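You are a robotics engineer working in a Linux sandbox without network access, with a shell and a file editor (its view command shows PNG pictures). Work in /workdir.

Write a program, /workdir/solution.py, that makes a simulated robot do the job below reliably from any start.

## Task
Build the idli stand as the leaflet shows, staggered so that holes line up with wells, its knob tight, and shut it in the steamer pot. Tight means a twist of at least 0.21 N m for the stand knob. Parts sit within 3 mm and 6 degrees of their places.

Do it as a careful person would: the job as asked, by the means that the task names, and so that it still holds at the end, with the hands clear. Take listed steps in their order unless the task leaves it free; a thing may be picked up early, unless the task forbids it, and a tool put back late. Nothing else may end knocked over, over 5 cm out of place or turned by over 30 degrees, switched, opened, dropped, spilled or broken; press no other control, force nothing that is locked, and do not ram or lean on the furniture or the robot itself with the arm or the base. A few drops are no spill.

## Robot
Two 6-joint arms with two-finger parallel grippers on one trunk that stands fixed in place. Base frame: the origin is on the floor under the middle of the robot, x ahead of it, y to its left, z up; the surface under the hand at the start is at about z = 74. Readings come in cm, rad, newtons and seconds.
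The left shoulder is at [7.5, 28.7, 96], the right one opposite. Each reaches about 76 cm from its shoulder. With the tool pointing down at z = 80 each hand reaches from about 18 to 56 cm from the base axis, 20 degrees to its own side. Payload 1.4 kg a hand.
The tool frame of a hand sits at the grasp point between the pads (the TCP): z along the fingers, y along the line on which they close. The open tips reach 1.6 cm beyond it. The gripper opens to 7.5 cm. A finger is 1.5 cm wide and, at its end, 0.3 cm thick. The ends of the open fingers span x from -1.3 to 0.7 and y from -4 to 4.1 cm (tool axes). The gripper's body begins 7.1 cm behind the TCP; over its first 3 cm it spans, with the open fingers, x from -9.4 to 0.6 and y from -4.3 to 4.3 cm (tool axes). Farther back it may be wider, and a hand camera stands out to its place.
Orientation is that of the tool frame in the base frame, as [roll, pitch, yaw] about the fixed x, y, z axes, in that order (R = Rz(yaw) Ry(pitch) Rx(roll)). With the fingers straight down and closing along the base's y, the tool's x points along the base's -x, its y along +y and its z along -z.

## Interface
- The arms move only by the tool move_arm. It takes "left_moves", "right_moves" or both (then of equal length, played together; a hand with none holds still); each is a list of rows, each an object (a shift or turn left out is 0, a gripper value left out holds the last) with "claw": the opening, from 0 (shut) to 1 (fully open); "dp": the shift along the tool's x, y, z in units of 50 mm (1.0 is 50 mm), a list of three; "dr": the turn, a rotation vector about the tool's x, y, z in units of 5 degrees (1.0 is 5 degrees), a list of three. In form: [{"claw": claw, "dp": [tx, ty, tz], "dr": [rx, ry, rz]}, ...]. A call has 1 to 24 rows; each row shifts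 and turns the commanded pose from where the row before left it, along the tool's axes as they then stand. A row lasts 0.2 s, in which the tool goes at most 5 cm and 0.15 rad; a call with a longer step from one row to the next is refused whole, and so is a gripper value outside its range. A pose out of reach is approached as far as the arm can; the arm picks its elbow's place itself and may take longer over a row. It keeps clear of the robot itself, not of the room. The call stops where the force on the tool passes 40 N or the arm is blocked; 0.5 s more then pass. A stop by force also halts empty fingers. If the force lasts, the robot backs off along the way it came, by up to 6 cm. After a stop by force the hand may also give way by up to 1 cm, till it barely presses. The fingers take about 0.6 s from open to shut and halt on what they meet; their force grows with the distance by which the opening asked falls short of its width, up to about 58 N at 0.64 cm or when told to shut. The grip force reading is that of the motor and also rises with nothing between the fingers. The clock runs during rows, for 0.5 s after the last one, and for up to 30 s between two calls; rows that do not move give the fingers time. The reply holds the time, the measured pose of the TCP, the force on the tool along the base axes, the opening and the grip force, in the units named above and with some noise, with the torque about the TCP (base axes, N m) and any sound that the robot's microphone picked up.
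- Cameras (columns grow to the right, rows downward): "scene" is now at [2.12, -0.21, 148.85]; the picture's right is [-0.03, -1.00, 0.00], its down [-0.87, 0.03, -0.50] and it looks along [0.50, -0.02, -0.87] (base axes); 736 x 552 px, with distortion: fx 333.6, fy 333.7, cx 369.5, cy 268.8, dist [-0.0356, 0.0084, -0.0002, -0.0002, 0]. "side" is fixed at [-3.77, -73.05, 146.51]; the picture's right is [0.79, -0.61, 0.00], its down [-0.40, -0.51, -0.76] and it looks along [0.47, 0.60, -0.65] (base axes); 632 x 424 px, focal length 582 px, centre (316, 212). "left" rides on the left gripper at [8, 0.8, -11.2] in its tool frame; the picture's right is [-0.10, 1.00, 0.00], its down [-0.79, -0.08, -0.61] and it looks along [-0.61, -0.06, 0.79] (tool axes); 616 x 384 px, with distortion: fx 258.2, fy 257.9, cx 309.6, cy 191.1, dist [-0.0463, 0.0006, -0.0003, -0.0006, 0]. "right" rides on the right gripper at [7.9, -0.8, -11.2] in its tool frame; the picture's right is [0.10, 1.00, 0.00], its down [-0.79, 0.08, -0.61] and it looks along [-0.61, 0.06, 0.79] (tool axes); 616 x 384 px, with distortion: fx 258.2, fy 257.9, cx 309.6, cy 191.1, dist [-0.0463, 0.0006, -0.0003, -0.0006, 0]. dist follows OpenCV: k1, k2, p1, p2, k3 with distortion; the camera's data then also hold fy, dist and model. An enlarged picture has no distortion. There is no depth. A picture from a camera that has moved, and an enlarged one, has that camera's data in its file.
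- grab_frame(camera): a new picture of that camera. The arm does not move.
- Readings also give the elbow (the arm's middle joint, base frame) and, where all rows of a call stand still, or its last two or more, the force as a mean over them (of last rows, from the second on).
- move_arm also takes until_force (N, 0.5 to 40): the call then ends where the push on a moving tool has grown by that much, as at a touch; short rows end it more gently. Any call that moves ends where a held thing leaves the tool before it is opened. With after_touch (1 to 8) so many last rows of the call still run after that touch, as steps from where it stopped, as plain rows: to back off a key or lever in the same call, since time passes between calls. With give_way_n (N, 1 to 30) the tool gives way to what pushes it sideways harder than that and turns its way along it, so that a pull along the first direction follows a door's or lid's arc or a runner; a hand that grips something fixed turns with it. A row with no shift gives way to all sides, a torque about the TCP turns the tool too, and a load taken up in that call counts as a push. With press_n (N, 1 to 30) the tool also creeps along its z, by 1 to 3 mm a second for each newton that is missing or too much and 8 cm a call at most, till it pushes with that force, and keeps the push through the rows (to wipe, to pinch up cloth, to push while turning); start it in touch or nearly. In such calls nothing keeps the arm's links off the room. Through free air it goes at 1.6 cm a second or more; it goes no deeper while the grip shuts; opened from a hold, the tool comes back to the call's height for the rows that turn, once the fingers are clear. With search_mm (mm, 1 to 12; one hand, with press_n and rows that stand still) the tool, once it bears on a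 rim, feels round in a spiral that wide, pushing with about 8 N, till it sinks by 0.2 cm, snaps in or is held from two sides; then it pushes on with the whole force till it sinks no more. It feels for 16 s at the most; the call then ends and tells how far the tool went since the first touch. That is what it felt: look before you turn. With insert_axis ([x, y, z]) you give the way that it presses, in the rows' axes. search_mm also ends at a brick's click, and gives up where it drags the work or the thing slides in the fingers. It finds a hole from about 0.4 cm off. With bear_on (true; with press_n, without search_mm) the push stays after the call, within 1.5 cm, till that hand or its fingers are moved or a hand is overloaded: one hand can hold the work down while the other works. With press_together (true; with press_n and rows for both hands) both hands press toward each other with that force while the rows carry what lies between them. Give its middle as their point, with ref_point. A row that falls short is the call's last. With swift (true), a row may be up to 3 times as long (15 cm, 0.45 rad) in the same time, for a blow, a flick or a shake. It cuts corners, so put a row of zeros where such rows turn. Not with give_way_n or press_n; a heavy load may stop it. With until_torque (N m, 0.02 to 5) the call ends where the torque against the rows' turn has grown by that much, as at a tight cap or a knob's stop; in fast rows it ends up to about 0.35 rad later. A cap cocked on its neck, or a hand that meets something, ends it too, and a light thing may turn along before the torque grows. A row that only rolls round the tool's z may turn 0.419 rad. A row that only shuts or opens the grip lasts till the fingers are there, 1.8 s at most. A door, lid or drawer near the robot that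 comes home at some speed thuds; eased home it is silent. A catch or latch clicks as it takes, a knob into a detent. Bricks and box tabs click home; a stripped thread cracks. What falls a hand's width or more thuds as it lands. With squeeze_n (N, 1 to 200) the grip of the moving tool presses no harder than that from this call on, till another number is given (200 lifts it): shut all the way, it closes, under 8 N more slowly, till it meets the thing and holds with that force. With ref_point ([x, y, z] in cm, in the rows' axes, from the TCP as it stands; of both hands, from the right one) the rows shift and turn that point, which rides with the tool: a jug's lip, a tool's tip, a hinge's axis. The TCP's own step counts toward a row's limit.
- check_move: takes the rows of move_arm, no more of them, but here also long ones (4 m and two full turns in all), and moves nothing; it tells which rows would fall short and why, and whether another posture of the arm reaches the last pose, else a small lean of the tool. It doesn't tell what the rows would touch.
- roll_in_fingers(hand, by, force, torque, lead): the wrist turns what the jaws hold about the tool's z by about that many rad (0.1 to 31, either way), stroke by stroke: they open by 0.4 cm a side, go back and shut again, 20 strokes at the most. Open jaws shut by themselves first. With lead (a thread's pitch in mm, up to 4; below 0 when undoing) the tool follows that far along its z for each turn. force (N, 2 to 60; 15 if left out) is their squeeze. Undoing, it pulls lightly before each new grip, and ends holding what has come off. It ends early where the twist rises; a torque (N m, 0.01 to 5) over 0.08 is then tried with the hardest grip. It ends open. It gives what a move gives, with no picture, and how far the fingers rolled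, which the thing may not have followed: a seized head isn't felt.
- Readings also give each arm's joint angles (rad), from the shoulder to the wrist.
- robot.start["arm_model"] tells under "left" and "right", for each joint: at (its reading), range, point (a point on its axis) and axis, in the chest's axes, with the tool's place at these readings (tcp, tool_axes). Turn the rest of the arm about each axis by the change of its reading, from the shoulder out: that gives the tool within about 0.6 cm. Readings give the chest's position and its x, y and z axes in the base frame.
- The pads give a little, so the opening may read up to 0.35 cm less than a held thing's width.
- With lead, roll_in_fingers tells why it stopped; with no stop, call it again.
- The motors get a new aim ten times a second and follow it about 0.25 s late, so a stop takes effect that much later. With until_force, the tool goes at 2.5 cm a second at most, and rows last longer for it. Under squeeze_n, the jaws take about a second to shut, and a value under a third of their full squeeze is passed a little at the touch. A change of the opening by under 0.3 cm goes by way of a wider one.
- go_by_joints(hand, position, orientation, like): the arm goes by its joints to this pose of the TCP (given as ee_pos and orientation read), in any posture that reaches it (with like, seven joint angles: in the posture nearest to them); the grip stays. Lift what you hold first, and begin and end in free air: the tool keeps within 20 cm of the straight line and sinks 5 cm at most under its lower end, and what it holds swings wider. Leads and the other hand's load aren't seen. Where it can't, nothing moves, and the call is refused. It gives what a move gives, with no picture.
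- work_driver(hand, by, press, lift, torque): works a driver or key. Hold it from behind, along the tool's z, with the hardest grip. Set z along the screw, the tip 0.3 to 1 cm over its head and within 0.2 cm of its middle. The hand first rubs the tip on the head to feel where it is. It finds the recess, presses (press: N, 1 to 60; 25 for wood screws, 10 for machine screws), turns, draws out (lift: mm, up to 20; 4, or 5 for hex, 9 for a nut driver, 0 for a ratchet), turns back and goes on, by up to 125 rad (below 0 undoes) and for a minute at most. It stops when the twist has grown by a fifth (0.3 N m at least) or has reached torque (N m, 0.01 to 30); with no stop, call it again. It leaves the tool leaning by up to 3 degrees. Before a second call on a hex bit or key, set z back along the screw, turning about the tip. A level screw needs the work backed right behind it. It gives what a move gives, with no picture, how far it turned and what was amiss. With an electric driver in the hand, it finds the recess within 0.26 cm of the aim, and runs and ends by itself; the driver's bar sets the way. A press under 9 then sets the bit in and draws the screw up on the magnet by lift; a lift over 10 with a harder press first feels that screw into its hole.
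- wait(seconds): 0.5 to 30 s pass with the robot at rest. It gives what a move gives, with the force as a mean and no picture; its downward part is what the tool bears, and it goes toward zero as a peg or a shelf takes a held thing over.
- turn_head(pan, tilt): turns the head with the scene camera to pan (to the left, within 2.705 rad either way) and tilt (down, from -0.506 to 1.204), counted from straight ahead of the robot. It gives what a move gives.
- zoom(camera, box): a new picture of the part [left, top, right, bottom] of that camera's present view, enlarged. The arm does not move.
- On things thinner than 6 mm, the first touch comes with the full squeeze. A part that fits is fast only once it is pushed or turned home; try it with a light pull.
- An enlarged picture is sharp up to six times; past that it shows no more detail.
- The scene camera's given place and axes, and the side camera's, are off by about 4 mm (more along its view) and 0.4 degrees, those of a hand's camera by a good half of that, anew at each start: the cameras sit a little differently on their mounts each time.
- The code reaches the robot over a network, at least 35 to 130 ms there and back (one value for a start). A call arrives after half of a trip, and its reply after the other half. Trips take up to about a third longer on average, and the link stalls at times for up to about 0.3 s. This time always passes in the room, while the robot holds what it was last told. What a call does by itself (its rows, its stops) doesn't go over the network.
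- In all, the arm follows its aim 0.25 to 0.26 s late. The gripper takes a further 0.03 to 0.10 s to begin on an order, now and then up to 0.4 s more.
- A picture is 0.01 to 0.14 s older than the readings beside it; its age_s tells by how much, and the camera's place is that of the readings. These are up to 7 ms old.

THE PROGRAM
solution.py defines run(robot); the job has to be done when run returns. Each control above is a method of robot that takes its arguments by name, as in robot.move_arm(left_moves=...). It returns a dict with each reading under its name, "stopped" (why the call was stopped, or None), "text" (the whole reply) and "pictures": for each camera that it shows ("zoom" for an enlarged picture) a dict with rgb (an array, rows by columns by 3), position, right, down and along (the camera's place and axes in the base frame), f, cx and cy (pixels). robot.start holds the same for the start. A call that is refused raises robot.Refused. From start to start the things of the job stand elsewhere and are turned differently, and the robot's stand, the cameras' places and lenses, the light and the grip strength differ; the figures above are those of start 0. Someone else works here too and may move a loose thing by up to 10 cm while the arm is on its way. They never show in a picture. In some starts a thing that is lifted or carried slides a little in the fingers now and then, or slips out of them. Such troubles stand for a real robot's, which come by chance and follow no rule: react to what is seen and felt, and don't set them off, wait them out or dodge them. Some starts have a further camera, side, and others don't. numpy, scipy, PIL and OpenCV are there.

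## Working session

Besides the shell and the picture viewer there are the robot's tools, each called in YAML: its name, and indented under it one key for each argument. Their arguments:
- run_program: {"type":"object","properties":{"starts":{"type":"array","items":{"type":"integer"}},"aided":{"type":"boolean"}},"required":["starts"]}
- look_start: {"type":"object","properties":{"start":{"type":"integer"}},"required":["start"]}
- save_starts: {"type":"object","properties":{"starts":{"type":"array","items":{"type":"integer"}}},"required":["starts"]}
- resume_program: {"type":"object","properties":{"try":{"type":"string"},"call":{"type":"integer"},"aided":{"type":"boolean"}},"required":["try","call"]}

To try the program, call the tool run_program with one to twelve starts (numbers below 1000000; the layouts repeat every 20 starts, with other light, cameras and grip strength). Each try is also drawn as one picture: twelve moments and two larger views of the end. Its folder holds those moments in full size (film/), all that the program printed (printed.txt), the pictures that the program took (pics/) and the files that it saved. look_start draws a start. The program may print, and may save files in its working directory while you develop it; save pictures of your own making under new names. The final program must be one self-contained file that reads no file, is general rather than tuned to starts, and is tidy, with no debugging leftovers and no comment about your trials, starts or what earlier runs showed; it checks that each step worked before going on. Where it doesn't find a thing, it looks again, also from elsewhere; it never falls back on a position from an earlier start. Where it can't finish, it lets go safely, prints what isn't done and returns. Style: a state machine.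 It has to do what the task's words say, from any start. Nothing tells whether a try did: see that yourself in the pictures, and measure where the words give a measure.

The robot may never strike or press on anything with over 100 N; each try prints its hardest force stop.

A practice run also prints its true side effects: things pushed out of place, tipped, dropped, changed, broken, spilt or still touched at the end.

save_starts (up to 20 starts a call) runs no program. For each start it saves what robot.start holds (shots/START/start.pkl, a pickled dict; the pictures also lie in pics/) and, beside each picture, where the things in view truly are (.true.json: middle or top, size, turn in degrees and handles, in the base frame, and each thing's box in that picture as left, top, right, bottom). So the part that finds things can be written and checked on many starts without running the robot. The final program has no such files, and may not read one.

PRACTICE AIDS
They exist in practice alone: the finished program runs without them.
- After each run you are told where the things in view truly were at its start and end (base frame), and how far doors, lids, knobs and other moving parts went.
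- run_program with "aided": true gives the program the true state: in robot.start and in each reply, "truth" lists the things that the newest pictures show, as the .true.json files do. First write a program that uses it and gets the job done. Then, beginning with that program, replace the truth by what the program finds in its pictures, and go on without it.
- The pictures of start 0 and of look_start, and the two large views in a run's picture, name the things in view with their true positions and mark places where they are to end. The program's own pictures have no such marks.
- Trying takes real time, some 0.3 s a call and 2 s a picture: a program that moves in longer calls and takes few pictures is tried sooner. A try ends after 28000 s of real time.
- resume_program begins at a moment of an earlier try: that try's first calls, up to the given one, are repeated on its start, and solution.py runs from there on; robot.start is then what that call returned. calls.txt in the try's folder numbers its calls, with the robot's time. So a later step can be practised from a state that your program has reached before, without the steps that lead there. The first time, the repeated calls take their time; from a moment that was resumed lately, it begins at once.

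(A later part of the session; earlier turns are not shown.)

```bash
cd /workdir; cat src/b_vision.py src/c_things.py
```

```text
# ---------------------------------------------------------------- pictures

def picture_pose(picture):
    axes = np.column_stack([picture["right"], picture["down"], picture["along"]])
    return Pose(picture["position"], Rotation.from_matrix(axes).as_matrix())


class View:
    """A picture with its camera's pose in the world."""

    def __init__(self, picture, pose):
        self.pose = pose
        self.rgb = np.asarray(picture["rgb"], np.float32)
        self.size = np.array(self.rgb.shape[1::-1])
        self.focal = np.array([picture["f"], picture.get("fy", picture["f"])], float)
        self.centre = np.array([picture["cx"], picture["cy"]], float)
        self.dist = np.array(picture.get("dist", np.zeros(5)), float)

    def project(self, points):
        local = self.pose.local(points)
        xy = local[..., :2] / np.maximum(local[..., 2:], 0.1)
        if self.dist.any():
            r2 = np.minimum((xy ** 2).sum(-1, keepdims=True), 3.0)
            xy = xy * (1 + self.dist[0] * r2 + self.dist[1] * r2 ** 2)
        return xy * self.focal + self.centre

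    def inside(self, pixels, margin=2):
        return ((pixels >= margin) & (pixels < self.size - margin)).all(-1)

    def scale(self, point):
        """Pixels to the cm at a point."""
        return self.focal[0] / max(self.pose.local(point)[2], 1.0)

    def sample(self, pixels, image=None):
        pixels = np.asarray(pixels, np.float32)
        return cv2.remap(self.rgb if image is None else image, pixels[..., 0], pixels[..., 1],
                         cv2.INTER_LINEAR, borderMode=cv2.BORDER_REPLICATE)

    def grey(self, points):
        return self.sample(self.project(points)[None])[0].mean(1)

    def darkness(self, point, inner, outer):
        """How much darker a level ring about a point is than a wider one, from 0 to 1."""
        inside, outside = (np.median(self.grey(point + ring(radius, 0, 24))) for radius in (inner, outer))
        return 1 - (inside + 5) / (outside + 5)

    def dark_spots(self, width):
        """Middles of the small dark spots on bright ground, up to a width in pixels."""
        grey = self.rgb.mean(2)
        kernel = cv2.getStructuringElement(cv2.MORPH_ELLIPSE, (int(width) | 1,) * 2)
        ground = cv2.morphologyEx(grey, cv2.MORPH_CLOSE, kernel)
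        depth = ground - grey
        mask = (depth > 0.25 * ground) & (ground > 60)
        count, labels, stats, _ = cv2.connectedComponentsWithStats(mask.astype(np.uint8))
        rows, cols = np.nonzero(mask)
        label, weight = labels[rows, cols], depth[rows, cols]
        total = np.bincount(label, weight, count) + 1e-9
        middles = np.column_stack([np.bincount(label, weight * cols, count) / total,
                                   np.bincount(label, weight * rows, count) / total])
        w, h, area = stats[:, 2], stats[:, 3], stats[:, 4]
        return middles[(area >= 4) & (np.maximum(w, h) < width) & (area > 0.45 * w * h)]


def edge_field(rgb, floor=3.0):
    """Each pixel's edge as a complex number: up to 1 long, at twice the angle of its gradient."""
    soft = cv2.GaussianBlur(rgb, (0, 0), 0.8)
    dx, dy = cv2.Sobel(soft, -1, 1, 0, scale=0.125), cv2.Sobel(soft, -1, 0, 1, scale=0.125)
    xx, yy, xy = ((a * b).sum(2) for a, b in ((dx, dx), (dy, dy), (dx, dy)))
    noise = floor * (0.3 + soft.mean(2) / 150)
    return (xx - yy + 2j * xy) / (xx + yy + 3 * noise ** 2)


def refine(view, pose, twist, points, targets, normals, noise, sigma):
    """Improves the twist of a frame so that its points fall on target pixels, along the normals."""
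    for _ in range(3):
        moved = pose.nudged(twist)
        world = moved.apply(points)
        pixels = view.project(world)
        slope = np.column_stack([((view.project(world + 0.01 * axis) - pixels) * normals).sum(1) / 0.01
                                 for axis in np.eye(3)])
        jacobian = np.c_[slope, np.cross(world - moved.p, slope)] * sigma / noise
        miss = ((targets - pixels) * normals).sum(1) / noise
        weighted = jacobian.T / (1 + (miss / 2) ** 2)
        twist = twist + sigma * np.linalg.solve(weighted @ jacobian + np.eye(6), weighted @ miss - twist / sigma)
    return twist


def fit_spots(view, spots, pose, points, sigma, reach, rolls=(0.0,)):
    """Moves a frame till its points fall on spots in the picture.

    sigma holds the prior's six deviations, reach how many pixels the guess may be off and rolls
    the turns of the picture to try. Returns the frame and the mask of the points that were matched.
    """
    scale = view.scale(pose.apply(points.mean(0)))
    best = pose, np.zeros(len(points), bool)
    if len(spots) < 6:
        return best
    tree, guess, leads = cKDTree(spots), view.project(pose.apply(points)), []
    for roll in rolls:
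        rolled = (guess - guess.mean(0)) @ rot_z(roll)[:2, :2] + guess.mean(0)
        shifts = (spots[None] - rolled[:, None]).reshape(-1, 2)
        shifts = shifts[np.hypot(*shifts.T) < reach]
        if len(shifts):
            votes = cKDTree(shifts).query_ball_point(shifts, 0.35 * scale, return_length=True)
            for _ in range(3):
                shift = shifts[np.argmax(votes)]
                leads.append((votes.max(), rolled + shift))
                votes = np.where(np.hypot(*(shifts - shift).T) < 0.6 * scale, 0, votes)
    tight = max(1.2, 0.06 * scale)
    for _, pixels in sorted(leads, key=lambda lead: -lead[0])[:8]:
        twist = np.zeros(6)
        for gate in (0.45 * scale, 0.45 * scale, 0.4 * scale, 0.3 * scale, 0.15 * scale, tight):
            gap, nearest = tree.query(pixels)
            used = gap < gate
            if used.sum() < 5:
                break
            twist = refine(view, pose, twist, points[used].repeat(2, 0), spots[nearest[used]].repeat(2, 0),
                           np.tile(np.eye(2), (used.sum(), 1)), 0.25 * gate, sigma)
            pixels = view.project(pose.nudged(twist).apply(points))
        else:
            used = tree.query(pixels)[0] < tight
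            if used.sum() > best[1].sum():
                best = pose.nudged(twist), used
    return best


class Outline:
    """The edges that a round thing shows.

    An arc (radius, height, bulge, first, last) runs between two angles, in degrees from its point
    nearest the camera, on both sides; a bead's outline bulges out, or in, by the bead's radius.
    A wall (radius, low, high) gives the two upright edges of a cylinder. grain is the finest
    detail that counts.
    """

    def __init__(self, grain, arcs, walls=()):
        self.grain, self.arcs, self.walls = grain, arcs, walls
        self.middle = np.mean([arc[1] for arc in arcs]) * UP

    def seen_from(self, eye):
        """Points on the edges and the edges' directions, for a camera at a point of the thing's frame."""
        points, tangents = [], []
        for radius, height, bulge, first, last in self.arcs:
            count = int(np.clip((last - first) * DEG * radius / (3 * self.grain), 3, 60))
            angles = (first + (last - first) * (np.arange(count) + 0.5) / count) * DEG
            angles = bearing(eye) + np.r_[angles, -angles]
            out = np.column_stack([np.cos(angles), np.sin(angles), 0 * angles])
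            middle, along = radius * out + height * UP, np.cross(UP, out)
            across = np.cross(along, eye - middle) * np.sign(eye[2] - height)
            points.append(middle + bulge * across / np.linalg.norm(across, axis=1, keepdims=True))
            tangents.append(along)
        for radius, low, high in self.walls:
            heights = np.linspace(low, high, int(np.clip((high - low) / (3 * self.grain), 3, 30)))
            for side in (-1, 1):
                foot = radius * heading(bearing(eye) + side * np.arccos(min(radius / flat(eye), 1)))
                points.append(foot + heights[:, None] * UP)
                tangents.append(np.tile(UP, (len(heights), 1)))
        return np.vstack(points), np.vstack(tangents)

    def in_picture(self, view, pose):
        """The edges' points in the thing's frame, their pixels and their normals in the picture."""
        points, tangents = self.seen_from(pose.local(view.pose.p))
        pixels = view.project(pose.apply(points))
        along = view.project(pose.apply(points + 0.01 * tangents)) - pixels
        return points, pixels, along[:, ::-1] * [1, -1] / (np.linalg.norm(along, axis=1, keepdims=True) + 1e-9)

    def best_shift(self, view, pose, reach):
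        """The shift in the picture, up to a reach in cm, that lays the outline best on its edges."""
        scale = view.scale(pose.apply(self.middle))
        shrink = max(self.grain * scale / 1.2, 1.0)
        _, pixels, normals = self.in_picture(view, pose)
        span = int(reach * scale / shrink) + 1
        field = edge_field(cv2.resize(view.rgb, None, fx=1 / shrink, fy=1 / shrink, interpolation=cv2.INTER_AREA))
        field = np.pad(field, 2 * span + 2)
        corners = np.round((pixels + 0.5) / shrink - 0.5).astype(int) + span + 2
        total = np.zeros((2 * span + 1,) * 2)
        for (x, y), turn in zip(corners, (normals @ [1, -1j]) ** 2):
            window = field[max(y, 0):y + 2 * span + 1, max(x, 0):x + 2 * span + 1]
            if window.shape == total.shape:
                total += (window * turn).real
        offsets = np.moveaxis(np.mgrid[-span:span + 1, -span:span + 1][::-1], 0, -1)
        total *= 1 - 0.15 * (offsets ** 2).sum(-1) / span ** 2
        return offsets[np.unravel_index(np.argmax(total), total.shape)] * shrink

    def fit(self, view, pose, sigma, reach):
        """Moves a pose till the outline lies on the picture's edges; also tells what share of it does."""
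        grain = max(self.grain * view.scale(pose.apply(self.middle)), 1.2)
        soft = cv2.GaussianBlur(view.rgb, (0, 0), max(0.25 * grain, 0.7))
        shift, twist, share = self.best_shift(view, pose, reach), np.zeros(6), 0.0
        for gate in np.array([2.0, 2.0, 1.5, 1.0, 0.7, 0.5]) * grain:
            points, pixels, normals = self.in_picture(view, pose.nudged(twist))
            pixels, shift = pixels + shift, 0
            offsets, found = nearest_edges(view, soft, pixels, normals, gate)
            if found.sum() < 8:
                return pose, 0.0
            share = found.mean()
            twist = refine(view, pose, twist, points[found], (pixels + offsets[:, None] * normals)[found],
                           normals[found], 0.4 * gate, sigma)
        return pose.nudged(twist), share


def nearest_edges(view, image, pixels, normals, gate):
    """For each pixel, how far along its normal a clear edge that runs its way lies, and whether one does."""
    steps = np.linspace(-gate - 1.5, gate + 1.5, 31)
    line = pixels[:, None] + steps[:, None] * normals[:, None]

    def slope(direction):
        ahead, behind = (view.sample(line + sign * direction[:, None], image) for sign in (0.7, -0.7))
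        return np.linalg.norm(ahead - behind, axis=2) / (0.3 + (ahead + behind).mean(2) / 300)

    across, along = slope(normals), slope(normals[:, ::-1] * [1, -1])
    before, here, after = across[:, :-2], across[:, 1:-1], across[:, 2:]
    peaks = (here >= before) & (here > after) & (here > 4.0) & (along[:, 1:-1] < 0.55 * here)
    offsets = steps[1:-1] + (steps[1] - steps[0]) * (after - before) / np.maximum(4 * here - 2 * (before + after), 1e-6)
    merit = np.where(peaks & (np.abs(offsets) < gate), np.sqrt(here) * np.exp(-(offsets / (gate + 1)) ** 2), 0)
    best = np.arange(len(pixels)), merit.argmax(1)
    return offsets[best], (merit[best] > 0) & view.inside(pixels, gate + 2)


class Chart:
    """The table from straight above, put together from enlarged pictures taken from one place."""

    CORNER, CELL, SHAPE = np.array([10.0, -80.0]), 0.1, (900, 1400)

    def __init__(self, views):
        self.views, self.eye, self.fields = views, views[0].pose.p, {}
        self.rgb = np.zeros(self.SHAPE + (3,), np.float32)
        to_table = np.array([[0, self.CELL, self.CORNER[0]], [self.CELL, 0, self.CORNER[1]], [0, 0, TABLE]])
        for view in views:
            lens = np.array([[view.focal[0], 0, view.centre[0]], [0, view.focal[1], view.centre[1]], [0, 0, 1]])
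            warp = lens @ view.pose.R.T @ (to_table - np.outer(self.eye, [0, 0, 1]))
            cv2.warpPerspective(view.rgb, warp, self.SHAPE[::-1], self.rgb,
                                cv2.INTER_LINEAR | cv2.WARP_INVERSE_MAP, cv2.BORDER_TRANSPARENT)

    def swell(self, height):
        """How much larger than life the chart shows what is at a height over the table."""
        return (self.eye[2] - TABLE) / (self.eye[2] - TABLE - height)

    def field(self, shrink):
        if shrink not in self.fields:
            small = cv2.resize(self.rgb, None, fx=1 / shrink, fy=1 / shrink, interpolation=cv2.INTER_AREA)
            self.fields[shrink] = edge_field(small, 3.0 * np.sqrt(shrink))
        return self.fields[shrink]

    def rings(self, radii, height, shrink):
        """For each cell, how clearly level rings at a height show about it, from 0 to 1."""
        radii = np.array(radii) * self.swell(height) / (self.CELL * shrink)
        half = int(radii.max()) + 3
        rows, cols = np.mgrid[-half:half + 1, -half:half + 1]
        weight = sum(np.exp(-(np.hypot(rows, cols) - radius) ** 2 / 0.8) for radius in radii)
        kernel = weight / weight.sum() * np.exp(2j * np.arctan2(rows, cols))
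        field = self.field(shrink)
        return sum(cv2.filter2D(part(field), -1, part(kernel), borderType=cv2.BORDER_CONSTANT)
                   for part in (np.real, np.imag))

    def peaks(self, score, height, least, apart):
        """Where the feet of the things stand that score best, with their scores."""
        shrink = self.SHAPE[0] / len(score)
        size = int(apart / (self.CELL * shrink)) | 1
        cells = np.argwhere((score > least) & (score == cv2.dilate(score, np.ones((size, size)))))
        places = self.CORNER + ((cells + 0.5) * shrink - 0.5) * self.CELL
        places = self.eye[:2] + (places - self.eye[:2]) / self.swell(height)
        return sorted(((score[tuple(cell)], np.r_[place, TABLE]) for cell, place in zip(cells, places)),
                      key=lambda peak: -peak[0])

    def bare_table(self, seeds):
        """For every other cell, whether it shows the same even surface as most of a ring of seeds."""
        small = cv2.resize(self.rgb, None, fx=0.5, fy=0.5, interpolation=cv2.INTER_AREA)
        logs = np.log(cv2.GaussianBlur(small, (0, 0), 0.8) + 16)
        tones = np.dstack([logs.mean(2), 2 * (logs[..., 0] - logs[..., 2])])
        rough = np.linalg.norm(cv2.morphologyEx(tones, cv2.MORPH_GRADIENT, np.ones((3, 3))), axis=2)
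        even = cv2.erode((rough < 0.17).astype(np.uint8), np.ones((3, 3)))
        labels = cv2.connectedComponents(even, connectivity=4)[1]
        keep = []
        for points in seeds:
            cells = np.clip((points[:, :2] - self.CORNER) / (2 * self.CELL), 0, np.array(even.shape) - 1).astype(int)
            keep.append(np.bincount(labels[cells[:, 0], cells[:, 1]], minlength=2)[1:].argmax() + 1)
        return np.isin(labels, keep)


# ---------------------------------------------------------------- the things

ROD_TOP = 16.3
COLLAR_TOP = 1.6
SPACER_HEIGHT = 2.0
HUB_HEIGHT = 1.3
TIER = SPACER_HEIGHT + HUB_HEIGHT
TIERS = 4
KNOB_SEAT = COLLAR_TOP + TIERS * TIER
THREAD_LENGTH = 0.6  # from where the knob rests on the thread to its seat
WELL_DEPTH = 1.0
PLATE_RADIUS = 7.65
POT_RIM = 15.5
POT_FLOOR = 0.4
LID_SEAT = 14.7
STAGGER, PLATE_PERIOD = 60 * DEG, 120 * DEG
HOLES = np.array([radius * heading((angle + group) * DEG) + 0.1 * UP for group in (0, 120, 240)
                  for radius, angle in [(4.0, 0), (5.2, -8), (5.2, 8), (6.4, -14), (6.4, 0), (6.4, 14)]])


class Kind:
    """A round part; heights count from its foot, a plate's from the foot of its hub.

    body lists (radius, top) of upright cylinders that enclose it and hull (radius, height) of the
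    rings that lead when it is carried. outline is what the head sees of it and handle what a hand's
    camera sees. The fingers' tips take it at the height grip, where it is width thick.
    """

    def __init__(self, name, body, hull=(), outline=None, handle=None, grip=0.0, width=0.0, squeeze=0.0, weight=0.0):
        self.name, self.body, self.outline, self.handle = name, body, outline, handle or outline
        self.grip, self.width, self.squeeze, self.weight = grip, width, squeeze, weight
        self.hull = np.vstack([np.zeros((0, 3))] + [ring(r, z, 20 if r > 2 else 4) for r, z in hull])
        self.radius = max(radius for radius, _ in body)
        self.opening = width + 1.5


ROD = Outline(0.025, [(0.197, 16.3, 0, 0, 180), (0.284, 16.145, 0, 0, 80)], [(0.293, 14.9, 16.0)])
THREADED_SPACER = Outline(0.04, [(0.765, 1.97, 0, 0, 150)], [(0.792, 0.3, 1.9)])
BARE_SEAT = Outline(0.04, [(0.377, 0, 0, 0, 100)], [(0.293, 0.2, 1.9)])
SPACER = Kind(
    "spacer", [(0.8, SPACER_HEIGHT)], [(0.8, 0)],
    Outline(0.06, [(0.762, 1.97, 0, 0, 180), (0.395, 1.97, 0, 0, 180)]),
    Outline(0.04, [(0.783, 1.97, 0, 0, 180), (0.377, 1.97, 0, 0, 180), (0.795, 0, 0, 0, 80)], [(0.792, 0.1, 1.9)]),
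    grip=1.1, width=1.6, squeeze=30, weight=0.2)
PLATE = Kind(
    "plate", [(PLATE_RADIUS, 0.3), (0.9, HUB_HEIGHT)], [(PLATE_RADIUS, -0.2), (6.0, -WELL_DEPTH)],
    Outline(0.08, [(7.554, 0.1, 0.09, 0, 180)]),
    grip=0.4, width=1.8, squeeze=50, weight=1.5)
KNOB = Kind(
    "knob", [(1.5, 3.3)], [(1.0, 0)],
    Outline(0.06, [(1.315, 2.962, 0.16, 90, 180), (1.478, 1.874, 0, 0, 80), (0.874, 0, 0, 0, 80)],
            [(1.51, 1.95, 2.85), (0.851, 0.1, 1.0)]),
    grip=1.7, width=3.0, squeeze=40, weight=0.2)
LID = Kind(
    "lid", [(9.1, 1.6), (7.5, 3.2), (5.0, 4.7), (1.7, 8.0)], [(9.1, 0)],
    Outline(0.1, [(8.99, 0.885, 0.123, 0, 130), (8.99, 0.885, -0.123, 0, 110), (1.22, 7.22, 0.35, 80, 180)]),
    Outline(0.04, [(1.228, 7.185, 0.35, 90, 180), (1.354, 6.27, 0.2, 0, 90)], [(1.56, 6.5, 7.1)]),
    grip=6.0, width=3.2, squeeze=50, weight=1.0)
POT = Kind(
    "pot", [(9.1, POT_RIM)], outline=Outline(0.1, [(8.895, 15.44, 0.174, 0, 180), (8.895, 15.44, -0.174, 0, 180)]))
POT_HANDLE = Kind("pot handle", [(2.4, 13.5)])
STAND = Kind(
    "stand", [(5.6, 1.0), (1.0, COLLAR_TOP), (0.8, ROD_TOP)], [(5.6, 0), (PLATE_RADIUS, 2.6)],
    Outline(0.08, [(5.41, 0.33, 0, 0, 180), (0.82, 1.66, 0, 0, 130)], [(0.29, 4, 16)]), ROD,
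    grip=ROD_TOP - 1.2, width=0.6, squeeze=58, weight=1.0)
BUILT_STAND = Kind(  # its heights count from the foot of its knob
    "built stand", [(PLATE_RADIUS, -1.0), (1.5, 3.3)], [(5.6, -KNOB_SEAT), (PLATE_RADIUS, -12.0), (PLATE_RADIUS, -6.0)],
    KNOB.outline, grip=1.9, width=3.0, squeeze=58, weight=7.0)


class Thing:
    def __init__(self, kind, pose):
        self.kind, self.pose = kind, pose

    @property
    def p(self):
        return self.pose.p

    def cylinders(self):
        return [(self.p[0], self.p[1], radius, self.p[2] + top) for radius, top in self.kind.body]


def plate_height(tier):
    """Of a plate's hub over the stand's foot; the lowest plate is tier 1."""
    return COLLAR_TOP + tier * TIER - HUB_HEIGHT


def deviations(level, height, lean, yaw=1e-3):
    return np.array([level, level, height, lean, lean, yaw])


def fit_plate(view, guess, sigma, reach):
    """A plate's pose by its holes, at whatever turn, and how many of them were seen."""
    scale = view.scale(guess.p)
    spots = view.dark_spots(max(9, scale))
    if len(spots) < 6:
        return guess, 0
    leads = []
    for turn in np.arange(-60, 60, 4) * DEG:
        pose = guess @ Pose(np.zeros(3), rot_z(turn))
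        shifts = (spots[None] - view.project(pose.apply(HOLES))[:, None]).reshape(-1, 2)
        shifts = shifts[np.hypot(*shifts.T) < reach * scale]
        if len(shifts):
            leads.append((cKDTree(shifts).query_ball_point(shifts, 0.2 * scale, return_length=True).max(), pose))
    leads.sort(key=lambda lead: -lead[0])
    fits = [fit_spots(view, spots, pose, HOLES, sigma, reach * scale) for _, pose in leads[:3]]
    return max([(pose, used.sum()) for pose, used in fits], key=lambda fit: fit[1], default=(guess, 0))
```

```bash
cd /workdir; cat src/d_arm.py src/e_plan.py
```

```text
# ---------------------------------------------------------------- the arms

FULL_OPENING = 7.5
STIFFNESS = np.array([8000, 8000, 8000, 4000, 1000, 1000])  # N cm to the rad
TIP = np.array([0.7, 0.0, 1.6])  # between the fingers' foremost corners, in the TCP's frame

# Joint offsets, base shift, camera shift, camera turn and the give of four joints under gravity.
ERROR_MEAN = np.r_[np.zeros(15), np.array([0.2, 0.3, 0.5, 0.1]) * DEG]
ERROR_SIGMA = np.r_[np.array([0.7, 1, 1, 4, 3, 4]) * DEG, 1.5, 1, 1, [0.3] * 3,
                    [0.3 * DEG] * 3, np.array([0.2, 0.5, 0.4, 0.3]) * DEG]


class Arm:
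    """One arm with its gripper and camera. Poses given to it are those of the fingers' tip.

    load is the thing that it holds, with its pose in the tip's frame; way_out is the pose to which
    it has to withdraw before it may go anywhere else.
    """

    def __init__(self, robot, side):
        self.robot, self.side = robot, side
        start = robot.start
        axis = start["arm_model"][side]["point"][0]
        self.base = np.array([axis[0], axis[1], 0.0]) + start["chest position"]
        self.error = ERROR_MEAN.copy()
        self.take_readings(start)
        self.aim, self.goal = self.reading, self.pose
        self.trim = np.zeros(6)
        self.weight = 0.0
        self.load = self.way_out = None
        self.parked = self.adrift = self.shaking = False
        self.mount = self.reading.inverse() @ picture_pose(start["pictures"][side])
        self.lens = View(start["pictures"][side], Pose(np.zeros(3)))

    def take_readings(self, reply):
        turn = Rotation.from_euler("xyz", reply[self.side + "_orientation"])
        self.reading = Pose(reply[self.side + "_ee_pos"], turn.as_matrix())
        self.opening = reply[self.side + "_gripper_width"]
        self.force = np.array(reply[self.side + "_force"])
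        self.angles = list(reply[self.side + "_joint angles"])
        self.torque = np.array(reply[self.side + "_wrist_torque"])
        self.stopped = reply["stopped"] or ("out of reach" if "out of reach" in reply["text"] else None)

    # From the motors' readings to true poses and back.

    @staticmethod
    def joint_errors(q, error):
        fore = q[1] + q[2]
        hand = np.sin(fore + q[3]) * np.cos(q[4])
        elbow = 0.98 * np.sin(fore) - 0.24 * np.cos(fore) + 0.3 * hand
        loads = np.array([1.3 * np.sin(q[1]) + elbow, elbow, hand, np.sin(q[4])])
        return error[:6] + np.r_[0, loads * error[15:], 0]

    def true_tcp(self, reading, error):
        q = arm_joints(self.base, reading)
        return arm_frames(self.base + error[6:9], q + self.joint_errors(q, error))[-1]

    def true_mount(self, error):
        return self.mount.nudged(error[9:15])

    def camera_pose(self, reading, error):
        return self.true_tcp(reading, error) @ self.true_mount(error)

    def joints_for(self, pose):
        """The motors' angles that bring the tip to a pose."""
        q = arm_joints(self.base + self.error[6:9], pose @ Pose(-TIP))
        return q - self.joint_errors(q - self.error[:6], self.error)

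    def margin(self, pose):
        """How far the nearest joint stays from its end at a pose; below 0 out of reach."""
        q = self.joints_for(pose)
        return min((q - JOINT_LOW).min(), (JOINT_HIGH - q).min())

    @property
    def pose(self):
        return self.true_tcp(self.reading, self.error) @ Pose(TIP)

    @property
    def eye(self):
        """The camera's pose in the tip's frame."""
        return Pose(-TIP) @ self.true_mount(self.error)

    # Moving.

    def aim_for(self, pose):
        """The command for a pose, led by as much as the soft joints give under the load."""
        q = self.joints_for(pose.nudged(self.trim))
        shoulder, elbow, pitch, wrist, tcp = arm_frames(self.base, q)
        hinges = [(shoulder, 1), (elbow, 1), (pitch, 1), (pitch, 0), (wrist, 2)]
        lift = [np.cross(frame.R[:, axis], tcp.apply(TIP) - frame.p)[2] for frame, axis in hinges]
        return arm_frames(self.base, q + self.weight * np.r_[0, lift] / STIFFNESS)[-1]

    def rows_through(self, aims):
        steps = [last.inverse() @ aim for last, aim in zip([self.aim] + aims, aims)]
        return [{"dp": (step.p / 5).tolist(), "dr": (to_rotvec(step.R) / (5 * DEG)).tolist()} for step in steps]

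    def allows(self, poses):
        """Asks the robot whether the arm can pass through the poses."""
        rows = self.rows_through([self.aim_for(pose) for pose in poses[::-len(poses) // 20][::-1]])
        return "fall short" not in self.robot.check_move(**{self.side + "_moves": rows})["text"]

    def send(self, rows, **options):
        self.take_readings(self.robot.move_arm(**{self.side + "_moves": rows}, **options))
        self.parked, self.shaking = False, True
        if self.stopped:
            self.aim, self.goal, self.trim, self.adrift = self.reading, self.pose, np.zeros(6), True
        if self.load and self.opening < max(self.load.kind.width - 0.9, 0.15):
            name, self.load, self.weight = self.load.kind.name, None, 0.0
            raise Trouble(f"the {name} has slipped out of the fingers")
        if self.stopped and "until_torque" not in options:
            raise Trouble(f"the {self.side} arm was stopped: {self.stopped}")

    def realign(self):
        """After a stop the robot's own aim is not known; in free air this sets it anew."""
        angles = Rotation.from_matrix(self.aim.R).as_euler("xyz")
        self.take_readings(self.robot.go_by_joints(hand=self.side, position=self.aim.p.tolist(),
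                                                   orientation=angles.tolist(), like=self.angles))
        self.adrift = False

    def follow(self, poses, opening=None, **options):
        """Passes through the poses, one to a row."""
        aims = []
        for pose in poses:
            last = aims[-1] if aims else self.aim
            twist = self.aim_for(pose).twist_from(last)
            count = int(max(np.linalg.norm(twist[:3]) / 4.8, np.linalg.norm(twist[3:]) / 0.145)) + 1
            aims += [last.nudged(twist * (k + 1) / count) for k in range(count)]
        self.goal = poses[-1]
        for first in range(0, len(aims), 24):
            rows = self.rows_through(aims[first:first + 24])
            self.aim = aims[first:first + 24][-1]
            if opening is not None:
                rows[0]["claw"] = opening / FULL_OPENING
            self.send(rows, **options)
            if self.stopped:
                return

    def slide(self, to, speed=8.0, **options):
        """Goes straight to a pose, at a speed in cm a second."""
        twist = to.twist_from(self.goal)
        length = max(np.linalg.norm(twist[:3]), 25 * np.linalg.norm(twist[3:]))
        count = int(length / (0.2 * speed)) + 1
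        self.follow([self.goal.nudged(twist * (k + 1) / count) for k in range(count)], **options)

    @property
    def lag(self):
        """The twist from where the tip is to where it should be."""
        return self.goal.twist_from(self.pose)

    def turn_about(self, point, angle, step=8 * DEG, **options):
        """Swings the hand about the upright through a point."""
        angles = np.linspace(0, angle, int(abs(angle) / step) + 2)[1:]
        self.follow([Pose(point, rot_z(a)) @ self.goal.shifted(-point) for a in angles], **options)

    def settle(self, within=0.07, tries=4):
        """In free air, leads the command by what the joints fall short, till the tip is at its goal."""
        for _ in range(tries):
            if np.linalg.norm(self.lag[:3]) < within:
                break
            if np.linalg.norm(self.lag[:3]) > 3.0:
                raise Trouble(f"something holds the {self.side} arm back")
            self.trim = self.trim + np.clip(0.8 * self.lag, -1.5, 1.5)
            self.follow([self.goal] * 2)

    def bear(self, weight):
        """Takes up a weight in newtons where the hand is; below 0 it presses down."""
        for step in np.linspace(self.weight, weight, int(np.ceil(abs(weight - self.weight) / 7.5)) + 1)[1:]:
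            slight, self.weight = abs(step - self.weight) < 0.5, step
            if not slight:
                self.follow([self.goal] * 2)

    def grip(self, opening, **options):
        self.send([{"claw": opening / FULL_OPENING}, {}], **options)

    @property
    def load_pose(self):
        return self.pose @ self.load.pose

    def tip_for(self, pose):
        """The tip's pose that brings the load to a pose."""
        return pose @ self.load.pose.inverse()

    # Looking.

    def look(self, point, radius):
        """An enlarged view of a ball about a point, taken once the hand has come to rest."""
        if self.shaking:
            time.sleep(0.3)
            self.shaking = False
        self.lens.pose = self.camera_pose(self.reading, self.error)
        picture = take_picture(self.robot, self.side, self.lens, point, radius)
        self.reading = picture_pose(picture) @ self.mount.inverse()
        return View(picture, self.camera_pose(self.reading, self.error))

    def calibrate(self, sightings):
        """Fits the arm's errors to pairs of a reading and the camera's true pose."""
        noise = np.r_[[0.1] * 3, [0.15 * DEG] * 3]

        def misfit(error):
            misses = [self.camera_pose(reading, error).twist_from(seen) / noise for reading, seen in sightings]
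            return np.r_[np.concatenate(misses), (error - ERROR_MEAN) / ERROR_SIGMA]

        fit = least_squares(misfit, self.error, x_scale=ERROR_SIGMA, loss="soft_l1", f_scale=2.0)
        self.error = fit.x
        self.goal = self.true_tcp(self.aim, self.error) @ Pose(TIP)
        return np.abs(fit.fun[:6 * len(sightings)]).reshape(-1, 6).max(1)


def take_picture(robot, camera, lens, point=None, radius=None):
    if point is None:
        return robot.grab_frame(camera=camera)["pictures"][camera]
    half = np.clip(radius * lens.scale(point), lens.size[1] / 12, lens.size[1] / 2) * lens.size / lens.size[1]
    middle = np.clip(lens.project(point), half, lens.size - half)
    box = np.r_[middle - half, middle + half]
    return robot.zoom(camera=camera, box=[int(round(v)) for v in box])["pictures"]["zoom"]


class Head:
    """The scene camera; level is the correction that its given pose needs."""

    def __init__(self, robot):
        self.robot = robot
        self.level = Pose(np.zeros(3))
        self.lens = View(robot.start["pictures"]["scene"], picture_pose(robot.start["pictures"]["scene"]))

    def look(self, point=None, radius=None):
        picture = take_picture(self.robot, "scene", self.lens, point, radius)
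        view = View(picture, self.level @ picture_pose(picture))
        if point is None:
            self.lens = view
        return view

    def correct(self, by):
        self.level = by @ self.level
        self.lens.pose = by @ self.lens.pose


# ---------------------------------------------------------------- planning

PLATFORM_FRONT, PLATFORM_TOP = 16.5, 90.0
TILTS = np.array([-14, -4, 6, 16, 25, 33, 40, 47, 55, 63, 71]) * DEG
SWINGS = np.arange(-120, 121, 15) * DEG
HOVER = 3.0


def hand_balls(opening):
    """The hand as balls (x, y, z, radius) in the frame of the fingers' tip."""
    balls = []
    for depth in (0.2, 1.0, 2.0, 3.3, 5.0, 6.8, 8.7):
        radius = 0.15 + 0.11 * depth
        for x in np.linspace(-radius, radius - 1.0 - depth, 2 + int(depth / 2)):
            balls += [(x, side * (opening / 2 + radius), -depth, radius) for side in (-1, 1)]
    balls += [(x, y, -10.2, 1.7) for x in (-1.4, -3.8, -6.2, -8.6) for y in (-2.9, 0, 2.9)]
    balls += [(x, 0, -13.6, 1.3) for x in (-0.5, 1.5, 3.5, 5.5)]
    return np.array(balls + [(7.9, 0, -13.6, 2.2), (-5.1, 0, -14.5, 3.6), (-5.1, 0, -18.2, 4.5)])


def arm_balls(arm, pose, balls):
    """Middles and radii of the balls of a hand at a pose, with those of its wrist and forearm."""
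    _, elbow, pitch, _, _ = arm_frames(arm.base + arm.error[6:9], arm_joints(arm.base, pose @ Pose(-TIP)))
    middles = np.vstack([pose.apply(balls[:, :3]), np.linspace(pitch.p, elbow.p, 5)[:3]])
    return middles, np.r_[balls[:, 3], 5.5, 4.5, 4.5]


def share_in_sight(arm, pose, balls, marks, eye):
    """What share of some points an eye sees past the arm at a pose."""
    middles, radii = arm_balls(arm, pose, balls)
    rays = (eye - marks) / np.linalg.norm(eye - marks, axis=1, keepdims=True)
    misses = np.linalg.norm(np.cross(middles - marks[:, None], rays[:, None]), axis=2)
    return (misses > radii).all(1).mean()


def grasp_pose(point, azimuth, tilt):
    """The tip's pose that brings the pads round an upright axis, reaching down to a point on it."""
    back = 0.55 * (np.cos(tilt) - np.sin(tilt))
    return Pose(point - back * heading(azimuth) + max(-np.sin(tilt) - 0.1, 0) * UP, hand_axes(azimuth, tilt))


def rod_room(tilt):
    """How far an upright rod may stand up between the fingers before it meets the gripper's body."""
    return 7.8 / max(np.cos(tilt), 0.3) - 0.5


def stance(arm, pose):
    """A pose as reach, bearing and height from the arm's base, swing against that bearing and tilt."""
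    offset = pose.p - arm.base
    azimuth = bearing(pose.R[:, 1]) - np.pi / 2
    return np.array([flat(offset), bearing(offset), pose.p[2], wrap(azimuth - bearing(offset)),
                     np.arctan2(pose.R[:, 2] @ heading(azimuth), -pose.R[2, 2])])


def pose_at(arm, reach, direction, height, swing, tilt):
    return Pose(np.r_[(arm.base + reach * heading(direction))[:2], height], hand_axes(direction + swing, tilt))


class Room:
    """What stands in the way: upright cylinders (x, y, radius, top) and, behind them, a leaning wall."""

    def __init__(self, things, back):
        shoulders = [(6, y, 8.0, 101) for y in (-30, 30)]
        self.cylinders = np.array([part for thing in things for part in thing.cylinders()] + shoulders, float)
        self.back = back

    def gap(self, points, radii=0.0):
        """The least distance from the balls to anything."""
        out = flat(points[:, None, :2] - self.cylinders[:, :2]) - self.cylinders[:, 2]
        over = points[:, None, 2] - self.cylinders[:, 3]
        platform = np.column_stack([points[:, 0] - PLATFORM_FRONT, points[:, 2] - PLATFORM_TOP])
        out, over = np.c_[out, platform[:, 0]], np.c_[over, platform[:, 1]]
        gaps = np.where((out > 0) & (over > 0), np.hypot(out, over), np.maximum(out, over)).min(1)
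        wall = self.back + 0.3 * (points[:, 2] - TABLE) - points[:, 0]
        return (np.minimum(gaps, wall) - radii).min()

    def hides(self, point, eye):
        """Whether something broad stands between a point and an eye."""
        sight = np.linspace(point, point + (eye - point) * min(20 / (eye[2] - point[2]), 1), 50)[:, None]
        broad = self.cylinders[self.cylinders[:, 2] > 1.2]
        return ((flat(sight[..., :2] - broad[:, :2]) < broad[:, 2]) & (sight[..., 2] < broad[:, 3])).any()

    def clearance(self, arm, pose, balls, load=None):
        """The least gap of the arm at a pose and of its load, points in the tip's frame."""
        points, radii = arm_balls(arm, pose, balls)
        bulky = radii > 1.2
        floor = (points[bulky, 2] - radii[bulky]).min() - TABLE - 1.0
        gap = min(floor, self.gap(points, radii))
        return gap if load is None else min(gap, self.gap(pose.apply(load)))

    def cost(self, arm, poses, balls):
        """How awkward the worst of the poses is; infinite where one can't be taken."""
        margin = min(arm.margin(pose) for pose in poses)
        if margin < 0.06:
            return np.inf
        gap = min(self.clearance(arm, pose, balls) for pose in poses)
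        if gap < 0.15:
            return np.inf
        reach, _, _, swing, _ = stance(arm, poses[0])
        return (6 * max(0.35 - margin, 0) + 1.5 * max(1.6 - gap, 0) ** 2 + 0.25 * swing ** 2
                + 0.1 * max(reach - 54, 0))

    def route(self, arm, start, end, balls, load=None, speed=20.0):
        """Poses, one to a row, that lead clear of everything from one pose to another, or None."""
        first, last = stance(arm, start), stance(arm, end)
        needed = [min(self.clearance(arm, pose, balls, load) - 0.1, 2.0) for pose in (start, end)]
        usual = max(first[2], last[2], 93)
        heights = [usual] + sorted((94, 98, 103, 108, 112), key=lambda z: abs(z - usual - 2))
        for height, easing in itertools.product(heights, (0, 1, 2)):
            corners = [first, first.copy(), last.copy(), last]
            for corner in corners[1:3]:
                corner[2] = height
                if load is None:
                    corner[4] += np.clip(40 * DEG - corner[4], -12 * DEG * easing, 12 * DEG * easing)
                corner[0] += np.clip(32 + 14 * corner[4] - corner[0], -4 * easing, 4 * easing)
            path = []
            for a, b in zip(corners, corners[1:]):
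                count = int(np.ceil(np.linalg.norm((b - a) * [1, 40, 1, 15, 25]) / 1.5))
                path += [pose_at(arm, *(a + (b - a) * (k + 1) / count)) for k in range(count)]
            if all(arm.margin(pose) > 0.02 and self.clearance(arm, pose, balls, load) > min(
                    2.0, *(gap + 0.15 * flat(pose.p - tip.p) for gap, tip in zip(needed, (start, end))))
                   for pose in path[:-1]):
                return paced(path[:-1] + [end], start, speed)
        return None


def paced(path, start, speed):
    """Thins a path of small steps out to rows, starting and ending gently."""
    path = [start] + path
    steps = np.array([b.twist_from(a) for a, b in zip(path, path[1:])])
    lengths = np.maximum(np.linalg.norm(steps[:, :3], axis=1), 25 * np.linalg.norm(steps[:, 3:], axis=1))
    marks = np.r_[0, np.cumsum(lengths + 1e-6)]
    rows, done = [], 0.0
    while done < marks[-1]:
        done = min(done + min(0.2 * speed, 0.8 + 0.7 * done, 0.8 + 0.4 * (marks[-1] - done)), marks[-1])
        k = min(np.searchsorted(marks, done) - 1, len(steps) - 1)
        rows.append(path[k].nudged(steps[k] * (done - marks[k]) / (marks[k + 1] - marks[k])))
    return rows


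class Goal:
    """Where a carried thing may end: at the first of the points that the arm can serve.

    It comes straight down by rise, turned to one of the yaws. On a rod it is let go where the rod
    nears the gripper's body; then it may have to be given a twist. The head should see the marks.
    """

    def __init__(self, room, points, rise, yaws=None, rod_top=0.0, twist=0.0, marks=None, eye=None):
        self.room, self.points, self.rise, self.rod_top, self.twist = room, points, rise, rod_top, twist
        self.yaws, self.marks, self.eye = yaws, marks, eye

    def best(self, arm, load):
        """How awkward the best way is, and the poses in which the thing comes over its place and is let go."""
        tip, balls = load.pose.inverse(), hand_balls(load.kind.opening)
        for point in self.points:
            drop = max(self.rod_top - rod_room(np.arccos(-tip.R[2, 2])) - point[2] - tip.p[2], 0)
            radial = bearing(point - arm.base) + np.pi / 2 - bearing(tip.R[:, 1])
            ways = []
            for yaw in radial + SWINGS if self.yaws is None else self.yaws:
                over, end = Pose(point + self.rise * UP, rot_z(yaw)), Pose(point + drop * UP, rot_z(yaw))
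                poses = [end, over] + [Pose(point, rot_z(yaw + self.twist))] * bool(self.twist)
                cost = self.room.cost(arm, [pose @ tip for pose in poses], balls)
                if cost < np.inf and self.marks is not None:
                    cost += 8 * (1 - share_in_sight(arm, over @ tip, balls, self.marks, self.eye)) ** 2
                ways.append((cost + 0.4 * drop + 2 * max(drop - 3, 0), over, end))
            way = min(ways, key=lambda way: way[0])
            if way[0] < np.inf:
                return way
        return np.inf, None, None


def grasps(thing, arms, room, rod_top=0.0):
    """All ways to take a thing, as awkwardness, arm and pose; a rod through it may stand up to a height."""
    upright = thing.pose @ Pose(np.zeros(3), rot_z(-thing.pose.yaw))
    balls = hand_balls(thing.kind.opening)
    for arm, tilt, swing in itertools.product(arms, TILTS, SWINGS):
        if flat(thing.p - arm.base) < 75 and thing.p[2] + thing.kind.grip + rod_room(tilt) > rod_top:
            grasp = upright @ grasp_pose(thing.kind.grip * UP, bearing(thing.p - arm.base) + swing, tilt)
            cost = room.cost(arm, [grasp, grasp.shifted(HOVER * UP)], balls)
            if cost < np.inf:
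                yield cost, arm, grasp


class Stroke:
    """A clockwise turn of the knob: the hand grips at the azimuth first and swings by angle."""

    def __init__(self, arm, plate, tilt, first, angle):
        self.arm, self.plate, self.tilt, self.first, self.angle = arm, plate, tilt, first, angle
        self.frictions = []

    def grasp(self, share=0.0):
        """The tip's pose when a share of the stroke is done."""
        point = self.plate.p + (HUB_HEIGHT + THREAD_LENGTH / 2 + KNOB.grip) * UP
        return grasp_pose(point, self.first - share * self.angle, self.tilt)

    @classmethod
    def best(cls, arms, scene):
        """The longest stroke that shows in the plate's holes when the stand turns along, or None."""
        plate, room, balls = scene.top_plate, scene.room(scene.stack), hand_balls(KNOB.opening)
        for angle, tilt, arm in itertools.product(np.array([180, 160, 140, 100, 80, 60, 40]) * DEG, TILTS[2:7],
                                                  sorted(arms, key=lambda arm: flat(plate.p - arm.base))):
            stroke = cls(arm, plate, tilt, bearing(plate.p - arm.base) + angle / 2, angle)
            poses = [stroke.grasp(share) for share in np.linspace(0, 1, 13)] + [stroke.grasp(0.5).shifted(HOVER * UP)]
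            if all(arm.margin(pose) > 0.14 and room.clearance(arm, pose, balls) > 1 for pose in poses):
                return stroke
        return None


def calibration_views(arm, scene):
    """Seven postures, as unlike as can be, from which a hand's camera sees the plates; with the point to look at."""
    middles, room, balls = np.array([plate.p for plate in scene.plates]), scene.room(), hand_balls(FULL_OPENING)
    views, postures = [], []
    for x, y, swing, tilt in itertools.product(range(24, 57, 8), range(-12, 45, 8), (-30, 0, 30), (0, 20, 40)):
        point = np.array([x, y, 95.0])
        pose = Pose(point, hand_axes(bearing(middles.mean(0) - point) + swing * DEG, tilt * DEG))
        local = (pose @ arm.eye).local(middles)
        across, down = local[:, :2].T / np.maximum(local[:, 2], 0.1)
        in_view = (np.abs(across) < 1) & (down > -0.65) & (down < -0.2)
        if (in_view.sum() >= 2 and flat(point - arm.base) > 26 and abs(stance(arm, pose)[3]) < 1.6
                and arm.margin(pose) > 0.3 and room.clearance(arm, pose, balls) > 4):
            views.append((pose, middles[in_view].mean(0)))
            postures.append(arm.joints_for(pose) * [2, 2, 1, 1, 2, 1])
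    if len(views) < 7:
        raise Trouble(f"the {arm.side} hand's camera can't be brought to see the plates")
    postures = np.array(postures)
    chosen = [np.argmin(np.linalg.norm(postures - postures.mean(0), axis=1))]
    while len(chosen) < 7:
        chosen.append(np.argmax(np.linalg.norm(postures[:, None] - postures[chosen], axis=2).min(1)))
    return [views[k] for k in sorted(chosen, key=lambda k: postures[k, 5])]


def lookouts(arm, room):
    """Poses from which a hand's camera looks down on its half of the table, as steeply as the arm can."""
    inward, balls = -np.sign(arm.base[1]), hand_balls(FULL_OPENING)
    for reach, direction in [(50, 45), (48, 20), (46, -25), (30, -20), (30, 10), (34, 45)]:
        poses = (pose_at(arm, reach, inward * direction * DEG, 98, 0, tilt) for tilt in TILTS)
        yield from itertools.islice((pose for pose in poses if room.cost(arm, [pose], balls) < 1), 1)
```

```bash
cd /workdir; cat src/f_scene.py
```

```text
# ---------------------------------------------------------------- the scene

class Scene:
    """What the head's camera finds on the table while the arms are out of its way.

    Before the camera has been levelled, heights are left loose.
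    """

    def __init__(self, head, back=None):
        self.back, self.eye = back or 75.0, head.lens.pose.p
        self.sigma = deviations(0.4, 0.015, 0.002) if back else deviations(1.0, 1.0, 0.02)
        self.pot = self.lid = self.stand = self.top_plate = self.top_knob = self.knob = None
        self.plates, self.spacers, self.handles = [], [], []
        self.tiers, self.top_spacer, self.covered = 0, False, False
        self.gather(head, [(np.array([41, y, TABLE + 1]), radius)
                           for y, radius in [(0, 100), (-38, 25), (-4, 25), (30, 25)]])
        self.overview = self.chart.views[0]

    def gather(self, camera, balls):
        """Adds what is still missing from a camera's pictures of some balls, each a middle and a radius."""
        self.camera, self.views = camera, []
        self.chart = Chart([camera.look(*ball) for ball in balls])
        if not self.pot:
            self.find_pot()
        self.find_plates()
        if not self.stand:
            self.find_stand()
        if not self.lid:
            self.find_lid()
        self.find_small_parts()

    def close(self, point, radius):
        """An enlarged picture of a ball about a point; one that is at hand will do."""
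        for view in self.views:
            if view.inside(view.project(point), radius * view.scale(point)):
                return view
        self.views.append(self.camera.look(point, radius))
        return self.views[-1]

    def candidates(self, radii, heights, least, most):
        """The middles of level rings that show at any of the heights, the clearest first.

        Those that are hidden by a thing that has been found, or stand where it does, are passed
        over; only a plate may be in the pot.
        """
        shrink, apart = (1, 2) if max(radii) < 1 else (2, 2 + max(radii) / 3)
        peaks = [(score, foot + height * UP) for height in heights
                 for score, foot in self.chart.peaks(self.chart.rings(radii, height, shrink), height, least, apart)
                 if PLATFORM_FRONT < foot[0] < self.back and abs(foot[1]) < 70]

        def in_the_open(middle):
            others = [thing for thing in self.things if middle[2] < TABLE + 12 or thing.kind not in (POT, POT_HANDLE)]
            return not Room(others, self.back).hides(middle + 0.1 * UP, self.chart.eye) and all(
                flat(middle - thing.p) > max(thing.kind.radius - 2, 1.5) for thing in others)

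        middles = [middle for _, middle in sorted(peaks, key=lambda peak: -peak[0])[:80]]
        return itertools.islice(filter(in_the_open, middles), most)

    def find_pot(self):
        for middle in self.candidates([8.72, 9.07], [15.44], 0.3, 3):
            view = self.close(middle, 12.5)
            pose, share = POT.outline.fit(view, Pose(middle - 15.44 * UP), self.sigma, 0.6)
            cover = self.lid_at(middle + (LID_SEAT + 0.9 - 15.44) * UP)
            if cover:
                self.lid, self.covered = cover, True
            if cover or share > 0.45:
                self.pot = Thing(POT, pose)
                self.find_handles(view)
                return

    def find_handles(self, view):
        """Looks for the dark bar of the nearer handle; where none shows, one is assumed all round."""
        angles = bearing(view.pose.p - self.pot.p) + np.arange(-90, 90, 3) * DEG
        bar = np.array([[0, y, 0] for y in np.linspace(-1.5, 1.5, 7)])

        def contrast(angle):
            on, inside, outside = (view.grey(Pose(self.pot.p + 12.9 * UP, rot_z(angle)).apply(bar + [radius, 0, 0]))
                                   for radius in (11.5, 10.3, 12.7))
            return np.mean(1 - (on + 5) / (np.minimum(inside, outside) + 5))

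        best = max(angles, key=contrast)
        turns = [0, np.pi] if contrast(best) > 0.25 else np.arange(12) * np.pi / 6
        self.handles = [Thing(POT_HANDLE, Pose(self.pot.p + 9.8 * heading(best + turn + side)))
                        for turn in turns for side in (-0.2, 0.2)]

    def lid_at(self, middle):
        view = self.close(middle + 2 * UP, 11)
        pose, share = LID.outline.fit(view, Pose(middle - 0.9 * UP), np.maximum(self.sigma, deviations(0, 0.3, 0.04)), 0.8)
        return Thing(LID, pose) if share > 0.5 and view.darkness(pose.apply(7.0 * UP), 1.0, 3.0) > 0.4 else None

    def find_lid(self):
        for middle in self.candidates([9.05], [0.9], 0.35, 4):
            self.lid = self.lid_at(middle)
            if self.lid:
                return

    def find_plates(self):
        heights = np.r_[TRAY_FLOOR + WELL_DEPTH, plate_height(np.arange(TIERS) + 1)] + 0.1
        for middle in self.candidates([7.55], heights, 0.5, 8):
            pose, holes = fit_plate(self.close(middle, 8.5), Pose(middle - 0.1 * UP), deviations(1, 1, 0.03, 0.1), 0.6)
            if holes >= 9:
                self.plates.append(Thing(PLATE, pose))

    def find_stand(self):
        """Finds the stand by its foot or by its top plate, and what else is on its rod."""
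        for middle in self.candidates([5.41], [0.33], 0.6, 2):
            pose, share = STAND.outline.fit(self.close(middle + 7 * UP, 10), Pose(middle - 0.33 * UP), self.sigma, 0.6)
            if share > 0.6:
                self.stand = Thing(STAND, pose)
                break
        highest = max(self.plates, key=lambda plate: plate.p[2], default=None)
        if not self.stand and highest and highest.p[2] > TABLE + plate_height(1) - 1:
            self.plates.remove(highest)
            floor = TABLE + POT_FLOOR * bool(self.pot and flat(highest.p - self.pot.p) < 3)
            self.tiers = int(np.clip(round((highest.p[2] - floor - plate_height(0)) / TIER), 1, TIERS))
            sight = highest.p - self.chart.eye
            middle = highest.p + sight * (floor + plate_height(self.tiers) - highest.p[2]) / sight[2]
            self.top_plate, self.stand = highest, Thing(STAND, Pose([middle[0], middle[1], floor]))
        if not self.stand:
            return
        seat = self.stand.p + (COLLAR_TOP + self.tiers * TIER) * UP
        view = self.close(seat + 2 * UP, 4)
        if self.tiers < TIERS:
            sleeve, bare = (outline.fit(view, Pose(seat), deviations(0.05, 0.03, 0.002), 0.1)[1]
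                            for outline in (THREADED_SPACER, BARE_SEAT))
            self.top_spacer = sleeve > bare
        elif view.darkness(seat + 3.0 * UP, 1.0, 2.5) > 0.4:
            self.top_knob = Thing(KNOB, KNOB.outline.fit(view, Pose(seat), deviations(0.05, 0.4, 0.002), 0.5)[0])

    def find_small_parts(self):
        def fits(kind, radii, height, least):
            for middle in self.candidates(radii, [height], least, 8):
                view, guess = self.close(middle, 3.5), Pose(middle + (TRAY_FLOOR / 2 - height) * UP)
                yield view, *kind.outline.fit(view, guess, deviations(0.4, 0.02, 0.002), 0.5)

        wanted = TIERS - self.tiers - self.top_spacer - len(self.spacers)
        spacers = (Thing(SPACER, pose) for view, pose, share in fits(SPACER, [0.77, 0.39], 1.9, 0.5)
                   if share > 0.65 and view.darkness(pose.p + 1.97 * UP, 1.1, 0.58) > 0.05)
        for spacer in itertools.islice(spacers, max(wanted, 0)):
            self.spacers.append(spacer)
        if not (self.knob or self.top_knob):
            self.knob = next((Thing(KNOB, pose) for view, pose, share in fits(KNOB, [1.45], 2.9, 0.4)
                              if share > 0.3 and view.darkness(pose.p + 2.9 * UP, 1.15, 2.8) > 0.35), None)

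    @property
    def things(self):
        single = [self.pot, self.lid, self.stand, self.top_plate, self.top_knob, self.knob]
        return [thing for thing in single if thing] + self.plates + self.spacers + self.handles

    @property
    def potted(self):
        return bool(self.stand and self.pot and flat(self.stand.p - self.pot.p) < 3)

    @property
    def small_parts(self):
        return self.spacers + ([self.knob] if self.knob else [])

    @property
    def lacks_small_parts(self):
        return len(self.spacers) + self.tiers + self.top_spacer < TIERS or not (self.knob or self.top_knob)

    @property
    def stack(self):
        """The stand and what is on it."""
        return [thing for thing in (self.stand, self.top_plate, self.top_knob) if thing]

    def room(self, without=(), added=()):
        return Room([thing for thing in self.things if thing not in without] + list(added), self.back)

    def levelling(self):
        """The correction of the head's pose that lays the plates, the stand and the pot level at their heights."""
        marks = [(plate, TABLE + TRAY_FLOOR + WELL_DEPTH, 0.06, 0.3 * DEG) for plate in self.plates]
        marks += [(self.stand, TABLE, 0.12, 1.0), (self.pot, TABLE, 0.08, 1.0)]

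        def correction(x):
            return Pose(self.eye + x[2] * UP, from_rotvec([x[0], x[1], 0])) @ Pose(-self.eye)

        def misfit(x):
            poses = [correction(x) @ thing.pose for thing, _, _, _ in marks]
            return np.concatenate([x[:2] / (0.5 * DEG)] + [
                np.r_[(pose.p[2] - height) / noise, pose.R[:2, 2] / wobble]
                for pose, (_, height, noise, wobble) in zip(poses, marks)])

        return correction(least_squares(misfit, np.zeros(3), loss="soft_l1").x)

    def handy_spots(self, thing, others, arms):
        """Where on the bare table a thing would be out of the way, in sight and in reach, the best first."""
        kind, small = thing.kind, thing.kind in (SPACER, KNOB)
        footprint = kind.hull[kind.hull[:, 2].argmin()]
        seeds = [one.p + ring(one.kind.radius + 2.5, 0, 36) for one in (self.stand, self.lid, thing) if one]
        bare = Chart([self.overview]).bare_table(seeds)
        places = Chart.CORNER + (2 * np.moveaxis(np.indices(bare.shape), 0, -1) + 0.5) * Chart.CELL
        if not small:
            bare |= flat(places - thing.p[:2]) < flat(footprint) + 2
        bare &= (places[..., 0] < self.back) & (places[..., 0] > PLATFORM_FRONT)
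        space = cv2.distanceTransform(bare.astype(np.uint8), cv2.DIST_L2, 5)[::5, ::5] * 2 * Chart.CELL
        roomy = space > flat(footprint) + (1.5 if small else 0.2)
        spots, space = np.c_[places[::5, ::5][roomy], np.full(roomy.sum(), TABLE - footprint[2])], space[roomy]

        def spread(kind):
            return PLATE_RADIUS if kind is STAND else kind.radius

        moved = flat(spots - thing.p)
        reaches = np.array([flat(spots - arm.base) for arm in arms])
        cost = (0.1 * moved + np.where(moved < (10 if kind is LID else 3), np.inf, 0) + np.maximum(28 - spots[:, 0], 0)
                + 0.5 * np.maximum((reaches.max(0) if kind is STAND else reaches.min(0)) - 52, 0)
                + np.maximum(flat(footprint) + 2.5 - space, 0))
        for other in others:
            gap = flat(spots - other.p) - spread(kind) - spread(other.kind)
            wish = 5.0 if small or other.kind in (SPACER, KNOB) else 2.5
            cost += np.where(gap < 1.0, np.inf, 2 * np.maximum(wish - gap, 0))
        if small and self.stand:
            tower = Room([Thing(PLATE, Pose(self.stand.p + ROD_TOP * UP))], self.back)
            cost += [10 * tower.hides(spot, self.eye) for spot in spots]
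        return [spots[k] for k in np.argsort(cost)[:30:4] if cost[k] < np.inf]
```

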